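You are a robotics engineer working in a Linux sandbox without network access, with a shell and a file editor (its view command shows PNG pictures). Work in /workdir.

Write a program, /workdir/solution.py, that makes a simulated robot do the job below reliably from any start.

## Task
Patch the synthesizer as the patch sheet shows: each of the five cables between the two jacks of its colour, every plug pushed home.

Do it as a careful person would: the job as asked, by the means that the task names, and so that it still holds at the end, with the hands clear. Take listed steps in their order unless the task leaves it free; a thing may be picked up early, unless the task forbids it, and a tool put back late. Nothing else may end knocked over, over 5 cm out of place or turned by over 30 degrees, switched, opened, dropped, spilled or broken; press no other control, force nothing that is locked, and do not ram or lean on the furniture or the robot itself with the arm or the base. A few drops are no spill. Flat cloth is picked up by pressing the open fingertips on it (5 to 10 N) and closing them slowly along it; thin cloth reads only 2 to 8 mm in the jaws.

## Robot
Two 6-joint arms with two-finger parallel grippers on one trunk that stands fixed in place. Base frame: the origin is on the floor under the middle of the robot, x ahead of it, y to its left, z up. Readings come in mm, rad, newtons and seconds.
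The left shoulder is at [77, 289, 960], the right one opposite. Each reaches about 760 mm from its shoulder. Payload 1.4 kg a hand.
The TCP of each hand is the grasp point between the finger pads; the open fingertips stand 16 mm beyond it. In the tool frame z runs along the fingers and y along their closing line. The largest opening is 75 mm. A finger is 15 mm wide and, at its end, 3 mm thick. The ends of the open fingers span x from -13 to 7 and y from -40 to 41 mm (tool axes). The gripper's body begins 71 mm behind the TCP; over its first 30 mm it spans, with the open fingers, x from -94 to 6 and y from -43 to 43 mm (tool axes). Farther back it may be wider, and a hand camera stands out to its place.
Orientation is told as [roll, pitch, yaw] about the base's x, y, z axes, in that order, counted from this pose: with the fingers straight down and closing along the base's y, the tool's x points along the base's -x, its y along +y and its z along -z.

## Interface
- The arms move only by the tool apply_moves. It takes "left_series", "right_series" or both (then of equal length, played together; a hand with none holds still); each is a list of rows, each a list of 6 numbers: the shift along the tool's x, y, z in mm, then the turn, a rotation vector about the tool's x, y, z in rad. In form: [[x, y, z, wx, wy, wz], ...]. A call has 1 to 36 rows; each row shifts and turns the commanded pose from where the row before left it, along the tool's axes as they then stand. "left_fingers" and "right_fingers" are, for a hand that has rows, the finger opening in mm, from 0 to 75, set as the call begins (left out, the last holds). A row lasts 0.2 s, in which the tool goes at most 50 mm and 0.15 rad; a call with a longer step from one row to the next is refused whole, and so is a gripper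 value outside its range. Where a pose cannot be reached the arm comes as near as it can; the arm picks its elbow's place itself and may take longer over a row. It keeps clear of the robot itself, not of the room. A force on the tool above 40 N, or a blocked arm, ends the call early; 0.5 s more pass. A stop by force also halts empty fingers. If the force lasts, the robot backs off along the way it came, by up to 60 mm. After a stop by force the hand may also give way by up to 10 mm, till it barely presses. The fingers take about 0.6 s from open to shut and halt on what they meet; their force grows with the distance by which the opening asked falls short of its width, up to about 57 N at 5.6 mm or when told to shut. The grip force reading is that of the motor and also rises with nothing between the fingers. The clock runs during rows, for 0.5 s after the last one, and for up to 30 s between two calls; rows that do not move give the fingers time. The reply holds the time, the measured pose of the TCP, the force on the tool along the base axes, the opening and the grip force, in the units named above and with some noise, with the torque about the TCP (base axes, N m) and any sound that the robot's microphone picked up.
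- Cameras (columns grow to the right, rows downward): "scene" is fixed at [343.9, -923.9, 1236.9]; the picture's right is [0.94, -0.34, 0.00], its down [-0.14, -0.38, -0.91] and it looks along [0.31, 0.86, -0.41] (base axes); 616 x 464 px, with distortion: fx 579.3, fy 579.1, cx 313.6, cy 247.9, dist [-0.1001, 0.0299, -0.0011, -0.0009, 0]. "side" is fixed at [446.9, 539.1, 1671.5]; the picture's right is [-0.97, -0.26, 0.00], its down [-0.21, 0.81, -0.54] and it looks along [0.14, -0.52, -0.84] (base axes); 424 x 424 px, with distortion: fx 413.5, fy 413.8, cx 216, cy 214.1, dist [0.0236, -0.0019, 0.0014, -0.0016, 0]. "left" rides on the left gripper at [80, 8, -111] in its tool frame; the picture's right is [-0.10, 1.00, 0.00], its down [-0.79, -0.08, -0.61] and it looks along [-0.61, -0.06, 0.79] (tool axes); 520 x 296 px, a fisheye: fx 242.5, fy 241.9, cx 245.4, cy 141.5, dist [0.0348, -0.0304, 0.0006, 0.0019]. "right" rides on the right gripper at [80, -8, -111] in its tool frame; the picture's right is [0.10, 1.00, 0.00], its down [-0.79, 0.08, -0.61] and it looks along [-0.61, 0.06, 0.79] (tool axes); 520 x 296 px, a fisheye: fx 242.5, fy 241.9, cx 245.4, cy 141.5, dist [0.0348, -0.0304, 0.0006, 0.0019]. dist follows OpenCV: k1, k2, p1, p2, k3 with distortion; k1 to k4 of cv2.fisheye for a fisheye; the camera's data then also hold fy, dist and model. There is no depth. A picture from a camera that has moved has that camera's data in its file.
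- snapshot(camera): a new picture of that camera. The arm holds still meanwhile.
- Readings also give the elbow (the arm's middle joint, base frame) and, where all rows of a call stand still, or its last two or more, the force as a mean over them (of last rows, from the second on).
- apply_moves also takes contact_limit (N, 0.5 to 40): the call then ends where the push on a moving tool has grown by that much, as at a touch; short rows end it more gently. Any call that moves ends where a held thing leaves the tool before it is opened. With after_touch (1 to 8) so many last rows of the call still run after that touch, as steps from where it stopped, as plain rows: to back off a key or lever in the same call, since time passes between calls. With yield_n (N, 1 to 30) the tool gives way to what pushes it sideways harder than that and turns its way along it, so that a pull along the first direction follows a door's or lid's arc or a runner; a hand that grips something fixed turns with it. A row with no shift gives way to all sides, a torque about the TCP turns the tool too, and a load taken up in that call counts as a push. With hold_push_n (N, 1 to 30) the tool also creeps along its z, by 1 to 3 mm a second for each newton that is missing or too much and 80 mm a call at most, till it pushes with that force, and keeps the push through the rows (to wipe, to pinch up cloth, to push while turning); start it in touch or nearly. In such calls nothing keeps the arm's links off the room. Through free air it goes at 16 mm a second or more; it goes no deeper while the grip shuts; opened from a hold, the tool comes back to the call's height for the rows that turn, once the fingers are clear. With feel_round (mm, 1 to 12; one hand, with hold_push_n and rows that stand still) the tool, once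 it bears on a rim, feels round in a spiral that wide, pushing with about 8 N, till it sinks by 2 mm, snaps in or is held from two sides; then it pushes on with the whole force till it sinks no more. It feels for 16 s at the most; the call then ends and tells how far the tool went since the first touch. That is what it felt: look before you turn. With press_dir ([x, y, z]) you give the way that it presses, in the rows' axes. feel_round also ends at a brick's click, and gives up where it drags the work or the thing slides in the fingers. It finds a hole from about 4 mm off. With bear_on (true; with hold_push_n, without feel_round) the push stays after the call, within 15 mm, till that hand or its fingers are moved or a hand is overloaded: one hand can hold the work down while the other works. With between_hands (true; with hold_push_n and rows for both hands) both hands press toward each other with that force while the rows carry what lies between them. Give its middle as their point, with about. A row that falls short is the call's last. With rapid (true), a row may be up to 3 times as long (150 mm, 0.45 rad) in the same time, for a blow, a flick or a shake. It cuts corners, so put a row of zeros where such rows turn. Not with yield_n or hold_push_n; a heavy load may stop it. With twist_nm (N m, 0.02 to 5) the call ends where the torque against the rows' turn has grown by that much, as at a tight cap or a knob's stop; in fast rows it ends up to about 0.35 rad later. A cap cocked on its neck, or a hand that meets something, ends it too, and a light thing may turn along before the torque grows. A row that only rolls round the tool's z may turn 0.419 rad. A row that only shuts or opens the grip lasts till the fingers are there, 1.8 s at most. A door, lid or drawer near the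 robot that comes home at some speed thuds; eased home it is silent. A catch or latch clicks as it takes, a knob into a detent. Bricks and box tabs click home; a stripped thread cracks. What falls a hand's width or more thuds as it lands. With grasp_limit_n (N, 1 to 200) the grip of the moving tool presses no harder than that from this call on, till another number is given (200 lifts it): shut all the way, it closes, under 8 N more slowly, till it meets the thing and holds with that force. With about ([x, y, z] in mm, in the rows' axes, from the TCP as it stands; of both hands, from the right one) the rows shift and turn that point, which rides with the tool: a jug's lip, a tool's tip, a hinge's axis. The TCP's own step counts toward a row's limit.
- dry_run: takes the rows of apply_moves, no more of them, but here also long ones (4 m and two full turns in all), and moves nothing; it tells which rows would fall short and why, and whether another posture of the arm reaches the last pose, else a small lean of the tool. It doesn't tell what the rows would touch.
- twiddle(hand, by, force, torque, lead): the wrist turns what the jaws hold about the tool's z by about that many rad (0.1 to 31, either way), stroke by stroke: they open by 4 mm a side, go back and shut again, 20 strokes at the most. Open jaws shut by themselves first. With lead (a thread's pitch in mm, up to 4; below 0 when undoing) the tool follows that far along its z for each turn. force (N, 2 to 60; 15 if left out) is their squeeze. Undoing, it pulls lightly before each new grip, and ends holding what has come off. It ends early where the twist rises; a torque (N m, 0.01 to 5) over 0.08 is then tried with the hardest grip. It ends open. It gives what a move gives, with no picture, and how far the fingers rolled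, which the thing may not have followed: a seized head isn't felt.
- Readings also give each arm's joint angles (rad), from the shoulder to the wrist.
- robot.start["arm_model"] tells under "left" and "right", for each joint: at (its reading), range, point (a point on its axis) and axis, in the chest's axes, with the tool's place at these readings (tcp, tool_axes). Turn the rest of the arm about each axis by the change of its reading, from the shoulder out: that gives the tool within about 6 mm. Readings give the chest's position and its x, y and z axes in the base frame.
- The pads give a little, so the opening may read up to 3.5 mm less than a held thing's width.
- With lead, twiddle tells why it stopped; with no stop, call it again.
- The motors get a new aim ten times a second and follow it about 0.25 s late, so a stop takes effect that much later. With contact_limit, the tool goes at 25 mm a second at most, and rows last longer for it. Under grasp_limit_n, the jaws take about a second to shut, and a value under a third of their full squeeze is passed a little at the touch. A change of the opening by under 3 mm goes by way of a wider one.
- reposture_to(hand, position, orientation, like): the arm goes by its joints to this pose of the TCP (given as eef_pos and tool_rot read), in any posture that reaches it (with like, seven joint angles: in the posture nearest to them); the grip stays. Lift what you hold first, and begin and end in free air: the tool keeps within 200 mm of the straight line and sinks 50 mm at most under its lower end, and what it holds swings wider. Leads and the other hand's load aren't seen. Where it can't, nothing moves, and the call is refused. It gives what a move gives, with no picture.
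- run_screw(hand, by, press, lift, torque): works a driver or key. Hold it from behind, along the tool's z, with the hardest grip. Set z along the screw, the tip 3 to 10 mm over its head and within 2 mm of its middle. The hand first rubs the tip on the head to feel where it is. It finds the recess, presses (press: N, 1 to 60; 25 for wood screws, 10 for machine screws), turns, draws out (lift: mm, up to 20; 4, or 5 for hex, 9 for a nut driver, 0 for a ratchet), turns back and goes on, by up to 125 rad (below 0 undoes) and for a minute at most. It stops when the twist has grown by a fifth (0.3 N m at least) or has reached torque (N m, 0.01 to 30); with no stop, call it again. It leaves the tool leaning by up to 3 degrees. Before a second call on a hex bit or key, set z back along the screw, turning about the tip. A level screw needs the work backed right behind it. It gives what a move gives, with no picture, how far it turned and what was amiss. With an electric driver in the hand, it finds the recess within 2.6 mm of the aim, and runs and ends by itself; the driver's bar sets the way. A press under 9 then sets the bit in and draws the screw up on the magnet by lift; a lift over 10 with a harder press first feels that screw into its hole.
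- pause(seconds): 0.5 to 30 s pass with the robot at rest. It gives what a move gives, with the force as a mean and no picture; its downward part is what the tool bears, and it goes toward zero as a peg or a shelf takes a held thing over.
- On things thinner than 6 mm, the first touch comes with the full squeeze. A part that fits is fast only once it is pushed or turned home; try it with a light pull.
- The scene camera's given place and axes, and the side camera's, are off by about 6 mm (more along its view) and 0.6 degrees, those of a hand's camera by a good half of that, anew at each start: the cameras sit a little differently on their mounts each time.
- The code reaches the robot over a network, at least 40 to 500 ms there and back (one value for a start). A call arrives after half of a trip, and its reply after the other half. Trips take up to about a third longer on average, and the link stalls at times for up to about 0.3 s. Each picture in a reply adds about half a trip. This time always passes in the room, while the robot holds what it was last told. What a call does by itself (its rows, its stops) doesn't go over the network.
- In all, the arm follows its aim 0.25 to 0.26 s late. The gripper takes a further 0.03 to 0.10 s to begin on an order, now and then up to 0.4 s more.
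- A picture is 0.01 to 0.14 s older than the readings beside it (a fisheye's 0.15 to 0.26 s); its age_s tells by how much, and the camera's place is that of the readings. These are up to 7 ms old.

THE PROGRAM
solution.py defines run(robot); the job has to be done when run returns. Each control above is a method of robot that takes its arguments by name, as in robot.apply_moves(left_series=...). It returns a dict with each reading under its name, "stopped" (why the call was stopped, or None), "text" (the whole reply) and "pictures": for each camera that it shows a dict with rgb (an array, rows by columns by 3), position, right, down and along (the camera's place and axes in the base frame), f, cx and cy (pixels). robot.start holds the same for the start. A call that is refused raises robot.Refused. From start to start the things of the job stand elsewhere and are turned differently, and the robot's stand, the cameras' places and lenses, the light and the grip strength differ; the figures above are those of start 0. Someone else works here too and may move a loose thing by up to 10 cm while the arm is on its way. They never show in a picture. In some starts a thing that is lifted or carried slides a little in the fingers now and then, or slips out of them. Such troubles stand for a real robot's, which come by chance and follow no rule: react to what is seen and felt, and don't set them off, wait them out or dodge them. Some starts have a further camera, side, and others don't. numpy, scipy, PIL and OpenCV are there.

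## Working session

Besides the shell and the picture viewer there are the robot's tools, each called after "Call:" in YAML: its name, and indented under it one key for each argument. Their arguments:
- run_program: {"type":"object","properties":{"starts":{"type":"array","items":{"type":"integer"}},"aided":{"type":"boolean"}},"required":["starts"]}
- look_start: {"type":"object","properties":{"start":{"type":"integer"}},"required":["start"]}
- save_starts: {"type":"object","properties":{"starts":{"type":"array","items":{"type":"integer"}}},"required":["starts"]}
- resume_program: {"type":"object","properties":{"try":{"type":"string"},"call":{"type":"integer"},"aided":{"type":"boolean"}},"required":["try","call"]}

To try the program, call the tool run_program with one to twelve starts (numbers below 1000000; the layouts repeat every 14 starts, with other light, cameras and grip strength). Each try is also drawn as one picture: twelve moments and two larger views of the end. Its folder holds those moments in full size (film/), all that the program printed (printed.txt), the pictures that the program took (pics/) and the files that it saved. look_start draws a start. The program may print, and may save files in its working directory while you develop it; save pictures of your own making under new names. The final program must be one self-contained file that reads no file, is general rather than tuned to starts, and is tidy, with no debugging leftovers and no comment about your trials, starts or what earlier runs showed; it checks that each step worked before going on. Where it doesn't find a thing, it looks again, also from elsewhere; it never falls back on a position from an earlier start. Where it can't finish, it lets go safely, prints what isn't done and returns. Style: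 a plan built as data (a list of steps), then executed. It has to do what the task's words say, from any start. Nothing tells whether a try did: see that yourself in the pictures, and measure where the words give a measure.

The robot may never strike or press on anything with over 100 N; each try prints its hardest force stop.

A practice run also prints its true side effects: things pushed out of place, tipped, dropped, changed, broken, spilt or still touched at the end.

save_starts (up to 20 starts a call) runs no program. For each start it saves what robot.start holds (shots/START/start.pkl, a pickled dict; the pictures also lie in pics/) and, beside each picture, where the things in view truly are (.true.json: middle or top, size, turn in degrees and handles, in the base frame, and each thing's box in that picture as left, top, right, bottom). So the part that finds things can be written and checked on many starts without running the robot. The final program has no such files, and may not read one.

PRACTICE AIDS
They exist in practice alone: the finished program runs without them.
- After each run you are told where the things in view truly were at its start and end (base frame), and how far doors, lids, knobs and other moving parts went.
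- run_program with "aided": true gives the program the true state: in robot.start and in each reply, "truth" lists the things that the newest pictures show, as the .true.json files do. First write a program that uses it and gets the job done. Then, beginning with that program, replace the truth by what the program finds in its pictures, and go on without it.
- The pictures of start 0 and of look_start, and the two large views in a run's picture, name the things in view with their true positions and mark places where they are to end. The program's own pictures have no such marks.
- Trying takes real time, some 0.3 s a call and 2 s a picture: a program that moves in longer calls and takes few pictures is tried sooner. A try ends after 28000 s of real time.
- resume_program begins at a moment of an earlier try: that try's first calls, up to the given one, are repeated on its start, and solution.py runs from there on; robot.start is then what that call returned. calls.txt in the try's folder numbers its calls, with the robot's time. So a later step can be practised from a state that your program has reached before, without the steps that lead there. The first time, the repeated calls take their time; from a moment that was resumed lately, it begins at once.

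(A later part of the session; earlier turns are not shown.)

```bash
cd /workdir && cat src/z_run.py && cat dev/truth.py && cat dev/build.py
```

```text
# ---------------------------------------------------------------- the plan

Step = namedtuple("Step", "text action colour jack")
MOST_TRIES, MOST_TO_BRING_OUT = 26, 8  # for each cable
MOST_TIME = 5000.  # seconds


def prepare(bench):
    """Find the synthesizer, calibrate both arms on it, see where the cables lie and read the sheet."""
    first_views = [bench.picture(name) for name in bench.fixed]
    bench.find_panel(first_views)
    for view in first_views:
        bench.balance(view)
    for arm in bench.arms.values():
        bench.calibrate(arm)
    bench.settle_frames()
    bench.patch = bench.read_sheet(first_views + bench.survey())
    bench.behind = {colour for colour in bench.patch if all(map(bench.lies_behind, bench.lying[colour]))}
    bench.order = cable_order(bench)


def loose_side(bench, colour):
    """How far to the left of the panel's middle a cable's loose plugs lie."""
    return np.mean([bench.from_above(plug.middle)[1] for plug in bench.lying[colour]] or [0])


def cable_order(bench):
    """The cables on the side that those from behind will span, the inner one first; then those; then the rest."""
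    side = np.sign(sum(jack_place(jack)[1] for colour in bench.behind for jack in bench.patch[colour]) or 1)
    beside = sorted(set(bench.patch) - bench.behind, key=lambda colour: abs(loose_side(bench, colour)))
    first = [colour for colour in beside if side * loose_side(bench, colour) > 0]
    return list(dict.fromkeys(first + sorted(bench.behind) + beside))


def make_plan(bench):
    """The steps that are left.

    Cables are brought out from behind the synthesizer while the panel is bare. Then it goes cable by cable, the
    nearer jack first; but an IN jack waits for the OUT jack that it would bar. A look at all plugs comes last.
    """
    wanted, plan = {}, []
    for colour in bench.order:
        side = np.sign(loose_side(bench, colour))
        for jack in sorted(bench.patch[colour], key=lambda jack: -side * jack_place(jack)[1]):
            if jack not in bench.home:
                wanted[jack] = colour
        if colour in bench.behind:
            outer = max(bench.patch[colour], key=lambda jack: abs(jack_place(jack)[1]))
            plan.append(Step(f"the {colour} cable out from behind the synthesizer", bench.bring_out, colour, outer))
    while wanted:
        jack = next(jack for jack in wanted if jack[0] == "OUT" or ("OUT", jack[1]) not in wanted)
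        colour = wanted.pop(jack)
        plan.append(Step(f"a {colour} plug into {jack[0]} jack {jack[1] + 1}", bench.plug_in, colour, jack))
    if plan or not bench.checked:
        plan.append(Step("a look at all plugs", bench.check_all, None, None))
    return plan


def postpone(bench, colour):
    """Let the next unfinished cable go first."""
    order = bench.order
    later = [other for other in order[order.index(colour) + 1:] if not bench.home.issuperset(bench.patch[other])]
    if later:
        order.remove(colour)
        order.insert(order.index(later[0]) + 1, colour)


def attempt(bench, step):
    """Try a step once, and clear up if it fails. Tells whether it is done."""
    try:
        return step.action(step.colour, step.jack)
    except (Trouble, ArithmeticError, LookupError, ValueError, TypeError, AttributeError) as trouble:
        log("TROUBLE", trouble, "" if isinstance(trouble, Trouble) else __import__("traceback").format_exc())  # DEV
        print(f"{step.text}: {trouble}")
        bench.recover(step.colour, step.jack)
        bench.setbacks[step.colour] += 1
        if step.action == bench.plug_in and (isinstance(trouble, Blocked) or bench.setbacks[step.colour] % 5 == 0):
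            postpone(bench, step.colour)
        return False


def carry_out(bench, plan, tries):
    """Do the steps in turn, till one is not done or undoes an earlier one."""
    for step in plan:
        checkpoint(bench, tries)  # DEV
        log("=========", step.text)  # DEV
        done = attempt(bench, step)
        tries[step.colour] += 1
        if tries[step.colour] >= MOST_TO_BRING_OUT:
            bench.behind.discard(step.colour)
        if tries[step.colour] >= MOST_TRIES and step.colour in bench.order and not done:
            bench.order.remove(step.colour)
        if not bench.review() or not done:
            return


def work(bench, tries):
    while bench.ear.time < MOST_TIME and (plan := make_plan(bench)):
        carry_out(bench, plan, tries)


def run(robot):
    bench = Patcher(robot)
    try:
        prepare(bench)
        work(bench, Counter())
    except Trouble as trouble:
        print(trouble)
    if bench.panel:
        bench.free_hands()
    left = [f"a {colour} plug into {row} jack {column + 1}" for colour, jacks in bench.patch.items()
            for row, column in jacks if (row, column) not in bench.home]
    print("Not done: " + "; ".join(left or ["the whole patch"]) if left or not bench.patch else "All plugs are home.")

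def truths(name):
    return [t for t in _TRUTH.get('last') or [] if t['name']==name]
def true_panel(b):
    t=truths('desk synthesizer')
    if t: _TRUTH['panel']=(np.array(t[0]['centre'])+[0,0,18.5],t[0]['yaw']+90)
    if 'panel' not in _TRUTH: return None
    return Pose(_TRUTH['panel'][0],rot([0,0,rad(_TRUTH['panel'][1])]))@Pose([-2,0,0])
def true_plugs_now(b,colour):
    P=true_panel(b)
    if P is None: return []
    F=b.panel@P.inv();out=[]
    for t in truths(colour+' patch plug'):
        a,k=rad(t['yaw']+90),rad(t['tilt']);back=F.R@(heading(a)*np.sin(k)+UP*np.cos(k))
        out.append((Plug(F@np.array(t['centre'],float)+2*back,back),t))
    return out
def show(b,p):
    return f"{b.panel.inv()@p.middle} head {np.degrees(azimuth(p.back@b.panel.R)):.0f} rise {np.degrees(np.arcsin(p.back[2])):.0f}"
def check_lying(b,colour,plugs):
    log('LYING',colour,[show(b,p)+f' ev {p.evidence:.1f}' for p in plugs],'TRUE',[show(b,p) for p,t in true_plugs_now(b,colour)])
def check_hand(b,arm,colour,held,snap=True):
    if not _TRUTH.get('last'): return
    if snap: b.picture(arm.hand)
    for p,t in true_plugs_now(b,colour):
        if norm(p.middle-arm.pose.p)<35:
            a=p.back@arm.pose.R;log('   INHAND tip',arm.pose.inv()@p.tip,'model',held.p,'lean',round(np.degrees(np.arctan2(-a[0],-a[2])),1),'ERR',p.tip-arm.pose@held.p)
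def check_seat(b,jack,colour):
    for p,t in true_plugs_now(b,colour):
        if norm(p.tip-b.panel@jack_place(jack))<20: log('   TRUE gap',t['centre'][2]-806,'tilt',t['tilt'])
def film(b,arm=None):
    if _TRUTH.get('last'):
        b.picture(b.fixed[0])
        if arm: b.picture(arm.hand)
class _P(pickle.Pickler):
    def persistent_id(s,o):
        if isinstance(o,Spy): return 'robot'
        if isinstance(o,type) and globals().get(o.__name__) is o and o.__name__ in ('Patcher','Arm','Pose','View','Face','Plug','Step','Grasp','Touch','Ear'): return o.__name__
class _U(pickle.Unpickler):
    def persistent_load(s,n): return s.robot if n=='robot' else globals()[n]
def checkpoint(b,tries):
    order=b.order
    n=b.robot.n;index=sum(tries.values());log('CHECKPOINT',n,index)
    _P(open(f'ck_{n}.pkl','wb')).dump((b,order,tries,dict(_TRUTH)))
    if index>=_STOP[0] or _TRUTH.get('t',0)>_STOP[1]: log('CUT');raise Done()
class Done(BaseException): pass
_STOP=[999,3300]
def restore(robot,path):
    u=_U(open(path,'rb'));u.robot=robot;b,order,tries,t=u.load();_TRUTH.update(t)
    b.__dict__.setdefault("staged",{c:[] for c in COLOURS})
    robot.n=int(path.split('_')[-1][:-4])
    return b,order,tries
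def told(b,g):
    return f"{g.arm.hand} at {b.panel.inv()@g.plug.middle} heading {np.degrees(azimuth(g.plug.back@b.panel.R)):.0f} rise {np.degrees(np.arcsin(g.plug.back[2])):.0f} roll {np.degrees(g.roll):.0f} lean {np.degrees(g.lean):.0f} room {b.room_for(g):.0f}"
import glob,sys,re
src=''.join(open(f).read() for f in sorted(glob.glob('/workdir/src/[a-z]_*.py')))
if sys.argv[1]=='final':
    src=''.join(l for l in src.splitlines(True) if not l.rstrip().endswith('# DEV'))
else:
    src+=open('/workdir/dev/devhooks.py').read()+open('/workdir/dev/truth.py').read()
    if sys.argv[1].endswith('.py'): src+=open(sys.argv[1]).read()
    elif sys.argv[1]=='dev' and len(sys.argv)>2:
        src+=f'\n_STOP[0]={sys.argv[2]}\n'
    elif sys.argv[1]=='resume':
        path=glob.glob(f'/workdir/runs/{sys.argv[2]}*/ck_{sys.argv[3]}.pkl')[0];n=int(sys.argv[4]) if len(sys.argv)>4 else 99
        src+=f'\ndef run(robot):\n    b,order,tries=restore(robot,{path!r})\n    _STOP[0]=sum(tries.values())+{n};_STOP[1]=9999\n    try: work(b,tries)\n    except Done: pass\n    b.free_hands()\n'
    src+='\n_run=run\ndef run(robot):\n    t0=time.process_time()\n    try: _run(Spy(robot))\n    except Done: pass\n    except Exception:\n        import traceback;log(traceback.format_exc());raise\n    finally: log("cpu",time.process_time()-t0)\n'
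compile(src,'solution','exec')
open('/workdir/solution.py','w').write(src)
```

```bash
cd /workdir && sed -n 236,378p src/g_work.py
```

```text
    def pivot(self, lay, take, colour):
        """Set the held plug down and, holding it only lightly, swing the hand over it to another lean."""
        arm, leans = lay.arm, np.linspace(lay.lean + np.arcsin(lay.plug.back[2]), take.lean, 8)
        self.carry(colour, lay.point, lay.hover())
        trim = self.set_down(lay, 1)
        tools = [arm.pressing(Grasp(self, arm, take.plug, lean).tool.shifted(trim - 2 * UP), [0, 0, 16], 2.5) for lean in leans]
        try:
            arm.squeeze(PIVOT_GRIP)
            arm.follow(tools[:1], 4, rest=2)
            arm.follow(tools[1:], 8, rest=2)
        finally:
            arm.squeeze(FULL_GRIP)
        lean = np.clip(lay.lean, take.lean, take.lean + rad(PIVOT_LAG))
        self.held, self.spread, self.trail = in_hand(lean).shifted([0, 0, -2]), 1.3 * HOLD_SPREAD, [take.hover()]
        arm.line(take.hover(), step=15, rest=2)
        check_hand(self, arm, colour, self.held)  # DEV
        self.check_grip()

    def bring_along(self, haul, colour):
        """Lift the held plug till its cable hangs, and lay the cable out, its other plug first."""
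        arm = self.holder
        self.travel(arm, self.raised(arm, arm.pose, self.mat + HANGING - arm.pose.p[2], 12))
        film(self)  # DEV
        self.travel(arm, haul.path[0])
        self.check_grip()
        self.lying[colour] = [haul.other]
        arm.line(haul.path[1], step=15, rest=8)
        film(self)  # DEV
        arm.follow(haul.path[2:], 15)
        self.trail = [arm.aim]
        film(self)  # DEV
        self.lay(haul.lay, colour)
        self.lying[colour].append(haul.other)

    def holds_cable(self, arm, colour):
        """Whether the jaws feel a cable, or the hand's camera sees it right at the fingertips."""
        if arm.opening > .6:
            return True
        view = self.picture(arm.hand)
        spots = arm.pose @ np.array(list(itertools.product(range(-4, 9, 2), range(-6, 7, 2), range(14, 24, 2))))
        log("holds", view.sample(view.colour(colour), view.project(spots)).mean())  # DEV
        return view.sample(view.colour(colour), view.project(spots)).mean() > .1

    def lay_by_the_middle(self, pinch, lane, colour):
        """Lift a loose cable by its middle and lay it out where its plugs are easy to take."""
        arm, (plugs, path) = pinch.arm, lane
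        self.park(self.other(arm))
        self.travel(arm, pinch.hover(), fingers=pinch.opening)
        self.set_down(pinch, 6)
        film(self, arm)  # DEV
        arm.grip(0)
        self.holder, self.trail = arm, [pinch.hover()]
        self.strewn.pop(colour, None)
        arm.line(pinch.hover(), step=10, rest=2)
        for pose in (pinch.tool, path[0]):
            self.travel(arm, self.raised(arm, pose, HANGING_LEG + 100 + self.mat - pose.p[2], 0))
            film(self)  # DEV
            if not self.holds_cable(arm, colour):
                self.holder = None
                raise Trouble("the cable does not hang from the fingertips")
        self.lying[colour] = plugs
        arm.line(path[0], step=15, rest=12)
        film(self)  # DEV
        arm.follow(path[1:], 15, rest=2)
        film(self)  # DEV
        self.let_go(arm, WIDE, Touch(self, arm, path[-1], WIDE).hover())
        film(self)  # DEV

    def drag(self, path):
        """Slide the shut fingertips over the mat, and a cable with them."""
        arm = path[0].arm
        self.park(self.other(arm))
        self.travel(arm, path[0].hover(), fingers=0)
        trim = self.set_down(path[0], 2)
        film(self, arm)  # DEV
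        arm.play([arm.pressing(touch.tool.shifted(trim - 2 * UP), [0, 0, 16], 2) for touch in path[1:]], rest=2)
        film(self, arm)  # DEV
        arm.line(path[-1].hover(), step=8)

    def move_by_cable(self, colour, seating, views, panel_too):
        """Lay a loose cable out by its middle, or else draw it nearer. Tells whether either could be done."""
        points, tangents, off_middle = self.trace(colour, views)
        pinch, drag = self.choose_pinch(points, tangents, off_middle), None
        lane = pinch and self.choose_lane(pinch, seating, self.lanes_for(colour, panel_too))
        if not pinch or pinch.cost > 2.4 - self.setbacks[colour] / 5 and not self.dragged:
            drag = self.choose_drag(points, off_middle)
        self.dragged = bool(drag)
        if drag:
            self.drag(drag)
        elif lane:
            self.lay_by_the_middle(pinch, lane, colour)
            self.moves[colour] += 1
        return bool(drag or lane)

    def lay_out(self, colour, seating, views, panel_too=False):
        """Take a step toward laying a loose cable out where its plugs are easy to take. Tells whether there was one."""
        ways = []
        for plug, hand in itertools.product(self.lying[colour], HANDS):
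            grasp = self.choose_grasp(plug, {}, self.clutter(views, plug), [hand])
            haul = grasp and self.choose_haul(grasp.arm, grasp.held, seating, self.lanes_for(colour, panel_too))
            ways += [(grasp, haul)] if haul else []
        grasp, haul = min(ways, key=lambda way: way[0].cost + way[1].cost / 2, default=(None, None))
        sure = haul and grasp.bite > SURE_BITE and self.setbacks[colour] % 3 < 2
        if not sure and self.move_by_cable(colour, seating, views, panel_too):
            return True
        if haul:
            self.take(grasp, colour)
            self.bring_along(haul, colour)
            self.moves[colour] += 1
        return bool(haul)

    def bring_out(self, colour, jack):
        """One try at getting a cable out from behind the synthesizer; the bare panel may serve to pass it from hand to hand.

        Tells whether it lies beside the synthesizer, or has to wait for room there.
        """
        seating = self.seating_costs(jack)
        if any(self.choose_haul(arm, in_hand(rad(100)), seating, self.lanes_for(colour)) for arm in self.arms.values()):
            views = self.locate(colour)
            if any(map(self.hemmed_in, self.lying[colour])):
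                if not self.lay_out(colour, seating, views, all(self.ground(plug.middle) <= self.mat for plug in self.lying[colour])):
                    raise Trouble(f"no hand gets at the {colour} cable")
                return False
        self.behind.remove(colour)
        return True

    def way_from(self, grasp, colour, jack, seating):
        """The best way from this grasp to a direct one: by turning the hand round the plug, or by laying it down."""
        cost = grasp.cost + 5 * (grasp.bite < SURE_BITE)
        if grasp.direct:
            return Way(cost, grasp)
        way = Way(np.inf, grasp)
        if grasp.lean > 0:
            more, turn = self.choose_turn(grasp.arm, grasp.lean, seating, self.stages_for(colour, jack, grasp.plug, grasp.arm))
            way = Way(cost + more + 10 * (self.setbacks[colour] % 3 == 2), grasp, turn=turn)
        if way.cost > cost + 9:
            more, lay = self.choose_lay(grasp.arm, grasp.lean, seating, self.stages_for(colour, jack, grasp.plug))
            way = min(way, Way(cost + more + 3, grasp, lay=lay), key=lambda way: way.cost)
        return way

    def fetch(self, colour, jack):
        """Take a plug so that it can go into the jack, or else make that easier. Tells whether a plug is held."""
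        views, seating, place = self.locate(colour), self.seating_costs(jack), self.panel @ jack_place(jack)
```

```bash
cd /workdir && cat src/f_plan.py
```

```text
# ---------------------------------------------------------------- grasps
# A plug's pose has its origin at the pin's tip and its z axis toward the cable. In a grasp its y axis is the
# closing line, and lean is the angle from the pin to the fingers (above 0 with the camera on the pin's side).

FINGERS_FROM = 24.  # from the pin's tip to where the fingers begin
STEEP = rad(60)
SEATING_LEANS = range(45, 81, 5)
NARROW, WIDE = 20., 28.
HANGING_LEG = 225.  # how far the pins hang below the middle of their cable
CABLE_DROP, CABLE_BEND = 321., 68.  # a cable that hangs from a plug: its straight part with the other plug, and its bend
DIRECT_REACH = 570.  # from a shoulder, seen from above: no direct grasp is possible beyond
PIVOT_LAG = 10  # degrees by which a plug goes along with the hand that pivots on it
SWING = .7  # the share of the angle to its cable by which a plug swings when it is let go
LANE = 70.  # how far apart the plugs of a cable are laid
FREE = np.array([[-100., -600.], [250., 600.]])  # the part of the table on which things may be laid (panel frame)

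# How a plug may be let go (degrees): the rise of its cable's end, and the hand's roll about it.
LAY_POSTURES = [(0, 0), (-20, 0), (20, 0), (0, -20), (0, 20), (-35, 0), *itertools.product((30, 60), (0, -30, 30, -60, 60, -90, 90))]

Seat = namedtuple("Seat", "cost turn mouth")
Haul = namedtuple("Haul", "path lay other cost", defaults=[0])  # the path lays a hanging plug as other; then comes the held one


def cheapest(options, judge, most):
    """The least cost and its result, or None, for options that come with rising costs; judge gives an added cost and a result."""
    least, best = np.inf, None
    for cost, option in itertools.islice(options, most):
        if cost + 1 > least:
            break
        extra, result = judge(option) or (np.inf, None)
        if cost + extra < least:
            least, best = cost + extra, result
    log(f"    cheapest {least:.1f}")  # DEV
    return least, best


@functools.cache
def layings():
    """All places and headings in which a plug might be laid, from above in the panel frame."""
    x, y, turn = np.array(list(itertools.product(range(-83, 240, 20), range(-576, 577, 24), rad(range(-180, 180, 15))))).T
    return np.c_[x, y], np.c_[np.cos(turn), np.sin(turn)]


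def footing(middles, backs):
    """What it costs to lay plugs so, for the edges near them; and which of them lie on the panel."""
    body = middles + np.array([-12, 12])[:, None, None] * backs
    case, mat, free = (box_distance(body, box) for box in (CASE[:, :2], MAT[:, :2], FREE))
    on_panel = ((case < -12) & (body[..., 0] < KNOBS[0, 0] - 12)).all(0)
    beside = ((case > 24) & (abs(mat) > 19) & (free < 0)).all(0)
    cost = 60 / np.maximum(case.min(0) - 20, 1) + 20 / np.maximum(-free.max(0), 1)
    return np.where(on_panel, 0, np.where(beside, cost, np.inf)), on_panel


def nearness(course, others):
    """For courses of points (points by courses by 2), how near each comes to any of the others."""
    if not len(others):
        return np.full(course.shape[1], 999.)
    return KDTree(others).query(course)[0].min(0)


def plug_pose(tip, back, roll=0.):
    """With no roll, the y axis is level and the x axis points down."""
    across = unit(np.cross(UP, back)) if abs(back[2]) < .999 else np.array([0., 1., 0.])
    across = rot(np.asarray(back) * roll) @ across
    return Pose(tip, np.array([np.cross(across, back), across, back]).T)


@functools.lru_cache(maxsize=1000)
def in_hand(lean, bite=PLUG_RADIUS):
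    """A plug's pose in the tool frame when the fingertips reach past its axis by bite."""
    axes, side = rot([0, np.pi + lean, 0]), np.sign(lean)
    corners = finger_corners(1, 0)[0] @ axes
    return Pose(axes @ [side * ((side * corners[:, 0]).max() - bite), 0, corners[:, 2].min() - FINGERS_FROM], axes)


def lean_of(held):
    return np.arctan2(-held.R[0, 2], -held.R[2, 2])


def fingertips(opening):
    return np.concatenate([finger_corners(side, opening)[0] for side in (-1, 1)])


def tips_at(point, axes):
    """The tool's pose with these axes that has the lowest part of the shut fingertips at this point."""
    tips = fingertips(0) @ axes.T
    return Pose(point - tips[tips[:, 2] < tips[:, 2].min() + .5].mean(0), axes)


class Touch:
    """A pose of a hand with its fingertips on the ground, or height above it."""

    def __init__(self, bench, arm, tool, opening, cost=0., height=0., away=UP):
        self.bench, self.arm, self.tool, self.opening = bench, arm, tool, opening
        self.cost, self.height, self.away = cost, height, away

    def hover(self, height=40.):
        """A pose to come from and to go back to, pitched as little as the wrist allows; or None."""
        outward = heading(azimuth(self.tool.p - SHOULDER[self.arm.hand]))
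        for pitch, way in itertools.product(rad([0, 6, 12, 18]), (-self.tool.R[:, 2], self.away, UP)):
            pose = Pose(self.tool.p + height * way, rot(pitch * np.cross(outward, UP)) @ self.tool.R)
            if (way[2] > .3 and self.bench.can_take(self.arm, pose, self.opening)
                    and min(self.bench.clearance(self.arm, pose, self.opening)) > 3):
                return pose
        return None


class Grasp(Touch):
    """A way for an arm to take a plug where it lies; the closing jaws turn the plug by skew.

    Where the plug is off the ground the fingers go deeper, by spare at most; the lower finger keeps nearer to it.
    """

    def __init__(self, bench, arm, plug, lean, roll=0., skew=0., spare=0.):
        self.plug, self.lean, self.roll, self.skew, self.spare, self.direct = plug, lean, roll, skew, spare, False
        self.point, back = plug.at(FINGERS_FROM + 5), rot([0, 0, skew]) @ plug.back
        pose = plug_pose(self.point - (FINGERS_FROM + 5) * back, back, roll + np.pi * (lean < 0))
        tool = pose @ in_hand(lean).inv()
        height = (tool @ fingertips(2 * PLUG_RADIUS))[:, 2].min() - min(bench.ground(self.point), plug.lowest())
        self.bite = PLUG_RADIUS + min(height, 0) / max(abs(pose.R[2, 0]), .3)
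        self.deeper = min(max(height, 0) / max(-tool.R[2, 2], .3), spare)
        self.held = in_hand(lean, round(self.bite, 1)).shifted([0, 0, -self.deeper])
        tool = (pose @ self.held.inv()).shifted(tool.R[:, 1] * np.clip(6 * tool.R[2, 1], -3, 3))
        super().__init__(bench, arm, tool, WIDE, 0., height + self.deeper * tool.R[2, 2], -np.sign(lean) * pose.R[:, 0])

    def again(self, plug):
        """The same grasp for a plug that lies a little differently."""
        grasp = Grasp(self.bench, self.arm, plug, self.lean, self.roll, self.skew, self.spare)
        grasp.opening, grasp.direct = self.opening, self.direct
        return grasp


class Planner(Sight):
    """Chooses how to take, lay down and put in plugs."""

    def room_for(self, touch, spare=3.):
        """The hand's least clearance at this touch; below 0 if the arm cannot take it."""
        arm = touch.arm
        if not self.can_take(arm, touch.tool, touch.opening, spare):
            return -1
        on_case = self.ground(touch.tool @ [0, 0, 16]) > self.mat
        tips, rest = self.clearance(arm, touch.tool.shifted(10.5 * on_case * UP), touch.opening)
        room = min(3 * tips - 6, rest - 5)
        return room if room < 0 or touch.hover() else -1

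    # -- seating

    def seat_for(self, arm, held, jack, turns=rad(np.arange(-82.5, 83, 7.5)), slants=(0,)):
        """The plug's best pose at the jack's mouth for this hold, with its cost; or None."""
        place, front, seats = self.panel @ jack_place(jack), azimuth(self.panel.R[:, 0]), []
        for slant, turn in itertools.product(slants, turns):
            mouth = Pose(place, rot([0, 0, front + turn]) @ rot([0, slant, 0]))
            home, entered, high = (mouth.shifted(h * UP) @ held.inv() for h in (HOME, ENTERED, 40))
            if self.can_take(arm, home, NARROW, 10, .1) and self.can_take(arm, high, NARROW, 5, .05):
                tips, rest = self.clearance(arm, entered, NARROW)
                if tips > 1.5 and rest > 1:
                    cost = abs(turn) + .7 * abs(arm.joints(home)[4]) + 8 / min(rest + 4, 25) + 5 / min(tips, 9)
                    seats.append(Seat(cost + 30 * abs(slant), turn, mouth))
        return min(seats, key=lambda seat: seat.cost, default=None)

    def seating_costs(self, jack):
        """What it costs to put a plug into this jack, for each hand and lean (degrees) that can; more with no lean to spare."""
        seats = {(hand, lean): self.seat_for(arm, in_hand(rad(lean)), jack)
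                 for hand, arm in self.arms.items() for lean in (*SEATING_LEANS, 85)}
        return {(hand, lean): seat.cost + 2 * abs(rad(lean) - STEEP) + 2.5 * (lean > 75)
                + 1.2 * (not seats[hand, lean + 5]) + .8 * (not seats[hand, min(lean + 10, 85)])
                for (hand, lean), seat in seats.items() if seat and lean in SEATING_LEANS}

    # -- taking a plug

    def choose_grasp(self, plug, seating, clutter, hands=HANDS):
        """The best way to take a plug, or None. A direct grasp can go into the jack as it is."""
        flat, options, best = max(1 - 1.5 * abs(plug.back[2]), 0), [], None
        rolls = range(-45, 46, 5) if flat > .5 else range(-180, 180, 15)
        leans = [*SEATING_LEANS, *range(90, 141, 10), *range(-40, -141, -10)]
        for hand, lean, roll, skew in itertools.product(hands, leans, rolls, range(-36, 37, 12)):
            if norm(plug.middle - SHOULDER[hand]) < 800:
                anew = 6 + abs(abs(lean) - 80) / 60 + 3 * (lean < 0) + 3 * all(key[0] != hand for key in seating)
                cost = seating.get((hand, lean), anew) + abs(roll) * flat / 40 + abs(skew) / 15
                options.append((cost, hand, lean, roll, skew))
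        for cost, hand, lean, roll, skew in sorted(options):
            if best and cost > best.cost:
                break
            arm, deepest = self.arms[hand], None
            for spare, (opening, extra) in itertools.product((7, 2, -2), ((WIDE, 0), (NARROW, 1.5))):
                grasp = Grasp(self, arm, plug, rad(lean), rad(roll), rad(skew), spare)
                grasp.opening, deepest = opening + abs(skew) / 6, deepest or grasp
                bite = grasp.bite + min(spare, 0)
                grasp.direct = (hand, lean) in seating and bite > 3.5
                grasp.cost = cost + .7 * (PLUG_RADIUS - bite) + 4 * ((hand, lean) in seating and not grasp.direct)
                grasp.cost += extra + (deepest.deeper - grasp.deeper) / 6
                if grasp is deepest and (best and grasp.cost > best.cost or not self.can_take(arm, grasp.tool, opening)):
                    break
                room = self.room_for(grasp) if bite > .8 and not (best and grasp.cost > best.cost) else -1
                if room >= 0:
                    in_the_way = min(inside_hand(grasp.tool.inv() @ clutter, grasp.opening, 2.5).sum(), 30)
                    stretch = max(14 - inverse(hand, grasp.tool)[1], 0)
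                    in_loops = max(-5 - self.off_loops(arm, grasp.tool, grasp.opening), 0)
                    grasp.cost += in_the_way / 6 + 12 / (min(room, 20) + 3) - .5 + stretch / 8 + in_loops / 15
                    best = grasp if best is None or grasp.cost < best.cost else best
        if best:  # DEV
            log(f"grasp {best.arm.hand} lean {np.degrees(best.lean):.0f} roll {np.degrees(best.roll):.0f} skew {np.degrees(best.skew):.0f} bite {best.bite:.1f} direct {best.direct} cost {best.cost:.1f} room {self.room_for(best):.1f} open {best.opening} deeper {best.deeper:.1f} clutter {inside_hand(best.tool.inv() @ clutter, best.opening, 2.5).sum()}/{len(clutter)}")  # DEV
        return best

    # -- laying a plug down

    def laid(self, costs, middles, backs):
        """Plugs that lie so, each with its cost, the cheapest first."""
        for i in np.argsort(costs)[:np.isfinite(costs).sum()]:
            point = self.panel @ [*middles[i], 0]
            yield costs[i], Plug([*point[:2], self.ground(point) + PLUG_RADIUS], self.panel.R @ [*backs[i], 0])

    def stages(self, plug, goal, others, anchor, keeper):
        """Places to set this plug down on its way to the goal, clear of the others; anchor is where its other end is seated.

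        Each comes as the plug that is set down and the plug as it then lies: unless the arm keeper keeps hold of it,
        it swings toward its cable.
        """
        middles, backs = layings()
        start, goal, tail = self.from_above([plug.middle, goal, plug.at(190) if anchor is None else anchor])
        costs, on_panel = footing(middles, backs)
        shoulders = self.from_above([SHOULDER[hand] for hand in ([keeper.hand] if keeper else HANDS)])
        costs[cdist(middles, shoulders).min(1) > DIRECT_REACH + (0 if keeper else 60)] = np.inf
        on_nut = nearness(middles + np.array([-10, 0, 10])[:, None, None] * backs, JACK_PLACES[:, :2]) < 17
        costs += np.where(on_panel & on_nut, np.inf, on_panel * (1 if keeper else 4))
        costs += norm(middles - start) / 150 + norm(middles - goal) / 200
        bearing = np.arctan2(*backs.T[::-1])
        strain = wrap(np.arctan2(*(tail - middles).T[::-1]) - bearing)
        costs += (.5 if keeper else 1.2) * abs(strain)
        span = norm(middles + 64 * backs - tail)
        if anchor is None:
            costs += np.maximum(span - 200, 0) / 50
        else:
            costs += np.where(span > 235, np.inf, abs(span - 175) / (120 if keeper else 40))
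        for jack in self.seated:
            if norm(jack_place(jack)[:2] - tail) > 1:
                box = loop_box(jack)[:, :2]
                costs += (1 if box_crossed(box, start, goal) else 3) * box_crossed(box, start, middles)
        course = middles + np.array([-20, 20, 70])[:, None, None] * backs
        costs += np.maximum(65 - nearness(course, self.from_above(others)), 0) / 10
        bearing = bearing + (0 if keeper else SWING) * strain
        swung = self.laid(costs, middles, np.c_[np.cos(bearing), np.sin(bearing)])
        return ((cost, (put, lying)) for (cost, put), (_, lying) in zip(self.laid(costs, middles, backs), swung))

    def direct_take(self, plug, seating, skews):
        """The cost and the grasp with which a plug that lies so, give or take these skews, goes straight into its jack."""
        for (hand, lean), cost in sorted(seating.items(), key=lambda item: item[1]):
            if norm((plug.middle - SHOULDER[hand])[:2]) < DIRECT_REACH:
                takes = (Grasp(self, self.arms[hand], plug, rad(lean), 0, skew) for skew in skews)
                if all(self.room_for(take) > 4 and self.off_loops(take.arm, take.tool, WIDE) > -5 for take in takes):
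                    return cost - min(seating.values()), Grasp(self, self.arms[hand], plug, rad(lean))
        return None

    def within_grasp(self, plug, hands):
        """Whether one of these hands can easily take a plug that lies so, in a grasp that it can pivot from."""
        grasps = (Grasp(self, self.arms[hand], plug, rad(lean)) for hand in hands for lean in (90, 105, 120))
        return any(self.room_for(grasp, 15) > 12 and self.off_loops(grasp.arm, grasp.tool, WIDE) > -5 for grasp in grasps)

    def lay_as(self, arm, lean, plug, postures):
        """The cost and the grasp in which a plug that is held with this lean is laid so, flat if that can be."""
        for rise, roll in rad(postures):
            lift = max(MIDDLE * np.sin(rise) + PIN_RADIUS, (MIDDLE - PLUG_LENGTH) * np.sin(rise) + 3, PLUG_RADIUS) - PLUG_RADIUS
            lay = Grasp(self, arm, Plug(plug.middle + lift * UP, plug.back + np.tan(rise) * UP), lean, roll)
            if self.room_for(lay) > 12 and self.off_loops(arm, lay.tool, WIDE) > -5:
                return 2 * abs(rise) + 2 * abs(roll), lay
        return None

    def choose_lay(self, arm, lean, seating, stages):
        """The cost and the grasp (or None) in which to lay down a plug that is held with this lean, for a better grasp."""
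        def judge(stage):
            put, lying = stage
            take = self.direct_take(lying, seating, (0,))
            handy = take or self.within_grasp(lying, {hand for hand, _ in seating})
            lay = handy and self.lay_as(arm, lean, put, LAY_POSTURES)
            if not lay:
                return None
            tolerant = take and self.direct_take(lying, seating, (0, -.25, .25))
            return lay[0] + (tolerant[0] if tolerant else take[0] + 2.5 if take else 6), lay[1]

        cost, lay = cheapest(stages, judge, 1500)
        if lay: log("stage", told(self, lay), f"cost {cost:.1f}")  # DEV
        return cost, lay

    def choose_turn(self, arm, lean, seating, stages):
        """The cost of setting a plug down, and with it (or None) that grasp and the one to which the hand can pivot there."""
        own = {(hand, wanted - PIVOT_LAG * (rad(wanted) < lean)): cost for (hand, wanted), cost in seating.items() if hand == arm.hand}

        def judge(stage):
            take = self.direct_take(stage[0], own, (0,))
            lay = take and self.lay_as(arm, lean, stage[0], [(0, 0), (-20, 0), (20, 0), (-35, 0), (-48, 0)])
            return lay and (take[0] + lay[0], (lay[1], take[1]))

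        cost, turn = cheapest(stages, judge, 1500)
        if turn: log("turn", told(self, turn[0]), f"to {np.degrees(turn[1].lean):.0f} cost {cost:.1f}")  # DEV
        return cost, turn

    # -- laying a whole cable out

    def lanes(self, goal, others, staying, panel_is_free):
        """Places to lay a cable out in a U, as a plug midway between its two; its way to the goal should miss what is staying."""
        middles, backs = layings()
        aside, goal = LANE / 2 * backs @ [[0, 1], [-1, 0]], self.from_above(goal)
        (costs, on_panel), (more, also) = (footing(middles + side * aside, backs) for side in (-1, 1))
        course = np.array([middles + ahead * backs + side * aside for ahead in (-24, 20, 60, 100, 140, 170) for side in (-1, 1)])
        from_case, room = box_distance(course, CASE[:, :2]), nearness(course, self.from_above(others))
        clear = np.where(on_panel & also, panel_is_free & (from_case.max(0) < 0) & (course[..., 0].max(0) < KNOBS[0, 0]),
                         (from_case.min(0) > 15) & (box_distance(course, FREE).max(0) < 0)
                         & (abs(middles[:, 1]) > CASE[1, 1] + LANE))
        costs += more + norm(middles - goal) / 100 + 8 * on_panel + np.maximum(70 - room, 0) / 15
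        costs += 10 * (nearness(np.linspace(middles, np.tile(goal, (len(middles), 1)), 20), self.from_above(staying)) < 25)
        return self.laid(np.where(clear & (room > 35), costs, np.inf), middles, backs)

    def lane_plugs(self, lane, seating):
        """The two plugs of a lane and what it will cost to take them; or None."""
        plugs, total = [], 0
        for side in (-1, 1):
            point = lane.middle + side * LANE / 2 * np.cross(UP, lane.back)
            plug = Plug([*point[:2], self.ground(point) + PLUG_RADIUS], lane.back)
            take = self.direct_take(plug, seating, (0, -.2, .2))
            if not take and not self.within_grasp(plug, HANDS):
                return None
            plugs.append(plug)
            total += min(take[0] / 2, 1.5) if take else 2
        return total, plugs

    def hemmed_in(self, plug):
        """Whether a plug lies on the synthesizer, or before or behind it."""
        return abs(self.from_above(plug.middle)[1]) < CASE[1, 1] + 20

    def lies_behind(self, plug):
        return self.hemmed_in(plug) and self.from_above(plug.middle)[0] > CASE[1, 0]

    def hang_over(self, arm, held, like, points):
        """Poses, turned little from this one, in which the pin at the far end of the held plug's cable hangs at these points."""
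        outward = heading(azimuth(points[0] - SHOULDER[arm.hand]))
        for pitch, yaw in sorted(itertools.product((0, .2, .4, .6, .8, 1, -.3), (0, -.3, .3, -.6, .6)), key=norm):
            axes = rot(pitch * np.cross(outward, UP)) @ rot(yaw * UP) @ like.R
            back = axes @ held.R[:, 2]
            half = np.arccos(-back[2]) / 2
            fall = CABLE_BEND * (np.sin(half) * unit(back * [1, 1, 0]) - np.cos(half) * UP) - CABLE_DROP * UP
            poses = [Pose(point - fall - axes @ (held @ [0, 0, PLUG_LENGTH]), axes) for point in points]
            if all(self.can_take(arm, pose, 12, 6, .06) for pose in poses):
                return poses
        return None

    def choose_haul(self, arm, held, seating, lanes):
        """How to lay out a cable that hangs from its held plug; or None."""
        def judge(lane):
            cost, plugs = self.lane_plugs(lane, seating) or (0, [])
            for plug, other in itertools.permutations(plugs, 2):
                lay = self.lay_as(arm, lean_of(held), plug, LAY_POSTURES)
                points = [other.tip + ahead * lane.back + rise * UP
                          for ahead, rise in ((0, 90), (0, 25), (0, -10), (35, -45), (85, -95), (135, -145))]
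                path = lay and self.hang_over(arm, held, lay[1].tool, points)
                if path:
                    return cost + lay[0], Haul(path, lay[1], other)
            return None

        cost, haul = cheapest(lanes, judge, 1500)
        if haul: log("haul", told(self, haul.lay), "other", self.from_above(haul.other.middle), f"cost {cost:.1f}")  # DEV
        return haul and haul._replace(cost=cost)

    # -- taking a cable

    def pinch_at(self, arm, point, tangent):
        """The best way to close the fingertips on a cable on the mat, or None."""
        point, best = np.r_[point[:2], self.mat], None
        for turn in rad(np.arange(-60, 61, 7.5)):
            yaw = azimuth(point - SHOULDER[arm.hand]) + turn
            skew = np.arcsin(abs(np.cross(heading(yaw), tangent)[2]))
            for tilt in rad(np.arange(12, 57, 4)) if skew < rad(42) else ():
                touch = Touch(self, arm, tips_at(point, tool_axes(yaw, tilt)), WIDE)
                room = self.room_for(touch, 6)
                if room >= 3:
                    touch.cost = 2 * skew + tilt + 12 / (min(room, 20) + 3)
                    best = touch if best is None or touch.cost < best.cost else best
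                    break
        return best

    def choose_pinch(self, points, tangents, off_middle):
        """The best way to take a cable near its middle, or None."""
        pinches = []
        for i, arm in itertools.product(np.flatnonzero(off_middle < 22), self.arms.values()):
            pinch = self.pinch_at(arm, points[i], tangents[i])
            if pinch:
                pinch.cost += off_middle[i] / 10
                pinches.append(pinch)
        best = min(pinches, key=lambda pinch: pinch.cost, default=None)
        if best:  # DEV
            log(f"pinch {best.arm.hand} at {self.panel.inv() @ best.tool @ [6, 0, 16]} tilt {np.degrees(np.arccos(-best.tool.R[2, 2])):.0f} yaw {np.degrees(azimuth(best.tool.R[:, 2])):.0f} cost {best.cost:.1f} room {self.room_for(best):.0f}")  # DEV
        return best

    def choose_drag(self, points, off_middle):
        """Touches along which a fingertip, set down inside the bend of a cable, draws it nearer; or None."""
        options = []
        for i, arm, turn, length in itertools.product(np.flatnonzero(off_middle < 40), self.arms.values(),
                                                      rad(np.arange(-75, 76, 15)), (70, 100, 130)):
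            shoulder, inward = SHOULDER[arm.hand], points[norm(points - points[i]) < 50].mean(0) - points[i]
            way = heading(azimuth(shoulder - points[i]) + turn)
            start, end = (np.r_[(points[i] + ahead * way)[:2], self.mat] for ahead in (-14, length))
            room = box_distance(self.panel.inv() @ np.linspace(start, end, 6), CASE).min()
            if (norm(points - start).min() > 11 and unit(inward) @ way < -.3 and room > 45
                    and box_distance((self.panel.inv() @ end)[:2], MAT[:, :2]) < -30 and norm(start - shoulder) < 755):
                cost = off_middle[i] / 15 + norm(start - shoulder) / 30 + norm(end - shoulder) / 20 + 150 / room + length / 60
                options.append((cost, arm, start, end))
        for _, arm, start, end in sorted(options, key=lambda option: option[0])[:120]:
            outward = azimuth(start - SHOULDER[arm.hand])
            ways = itertools.product(rad([0, -15, 15]), rad(range(15, 66, 5)), rad(range(-80, 81, 20)))
            hooks = (tool_axes(outward + turn, tilt) @ rot([0, 0, roll])
                     for turn, tilt, roll in sorted(ways, key=lambda way: abs(way[0]) + way[1] + abs(way[2])))
            hooks = (axes for axes in hooks if self.room_for(Touch(self, arm, tips_at(start, axes), 0), 4) >= 0)
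            for axes, upright in itertools.product(itertools.islice(hooks, 8), (.3, 0, .5)):
                path = [Touch(self, arm, tips_at(start + share * (end - start),
                                                 rot(share * upright * np.cross(UP, heading(outward))) @ axes), 0)
                        for share in np.linspace(0, 1, 16)]
                if all(self.room_for(touch) >= 0 for touch in path):
                    log(f"drag {arm.hand} from {self.panel.inv() @ start} to {self.panel.inv() @ end} tilt {np.degrees(np.arccos(-axes[2, 2])):.0f} roll {np.degrees(np.arcsin(axes[2, 1])):.0f} upright {upright}")  # DEV
                    return path
        return None

    def choose_lane(self, pinch, seating, lanes):
        """The plugs of a cable that hangs from this pinch as they will lie, and poses that lay it out; or None."""
        arm, tilt = pinch.arm, np.arccos(-pinch.tool.R[2, 2])

        def judge(lane):
            cost, plugs = self.lane_plugs(lane, seating) or (0, [])
            first = lane.tip - PLUG_RADIUS * UP
            for turn, more in itertools.product(rad([90, -90, 75, -75, 60, -60, 45, -45]), (0, .2, .4)) if plugs else ():
                outward = heading(azimuth(first - SHOULDER[arm.hand]))
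                axes = rot(more * np.cross(outward, UP)) @ tool_axes(azimuth(lane.back) + turn, tilt)
                path = [tips_at(first + ahead * lane.back + (HANGING_LEG - ahead) * UP, axes) for ahead in range(-20, 190, 25)]
                path.append(path[-1].shifted(20 * lane.back - 8 * UP))
                if (all(self.can_take(arm, pose, WIDE) and min(self.clearance(arm, pose, WIDE)) > 12 for pose in path[::-1])
                        and Touch(self, arm, path[-1], WIDE).hover()):
                    return cost + 3 * abs(np.cos(turn)) + 2 * more, (plugs, path)
            return None

        _, lane = cheapest(lanes, judge, 1500)
        if lane: log("lane", [self.from_above(p.middle) for p in lane[0]], f"heading {np.degrees(azimuth(lane[0][0].back @ self.panel.R)):.0f} yaw {np.degrees(azimuth(lane[1][0].R[:, 2])):.0f}")  # DEV
        return lane
```

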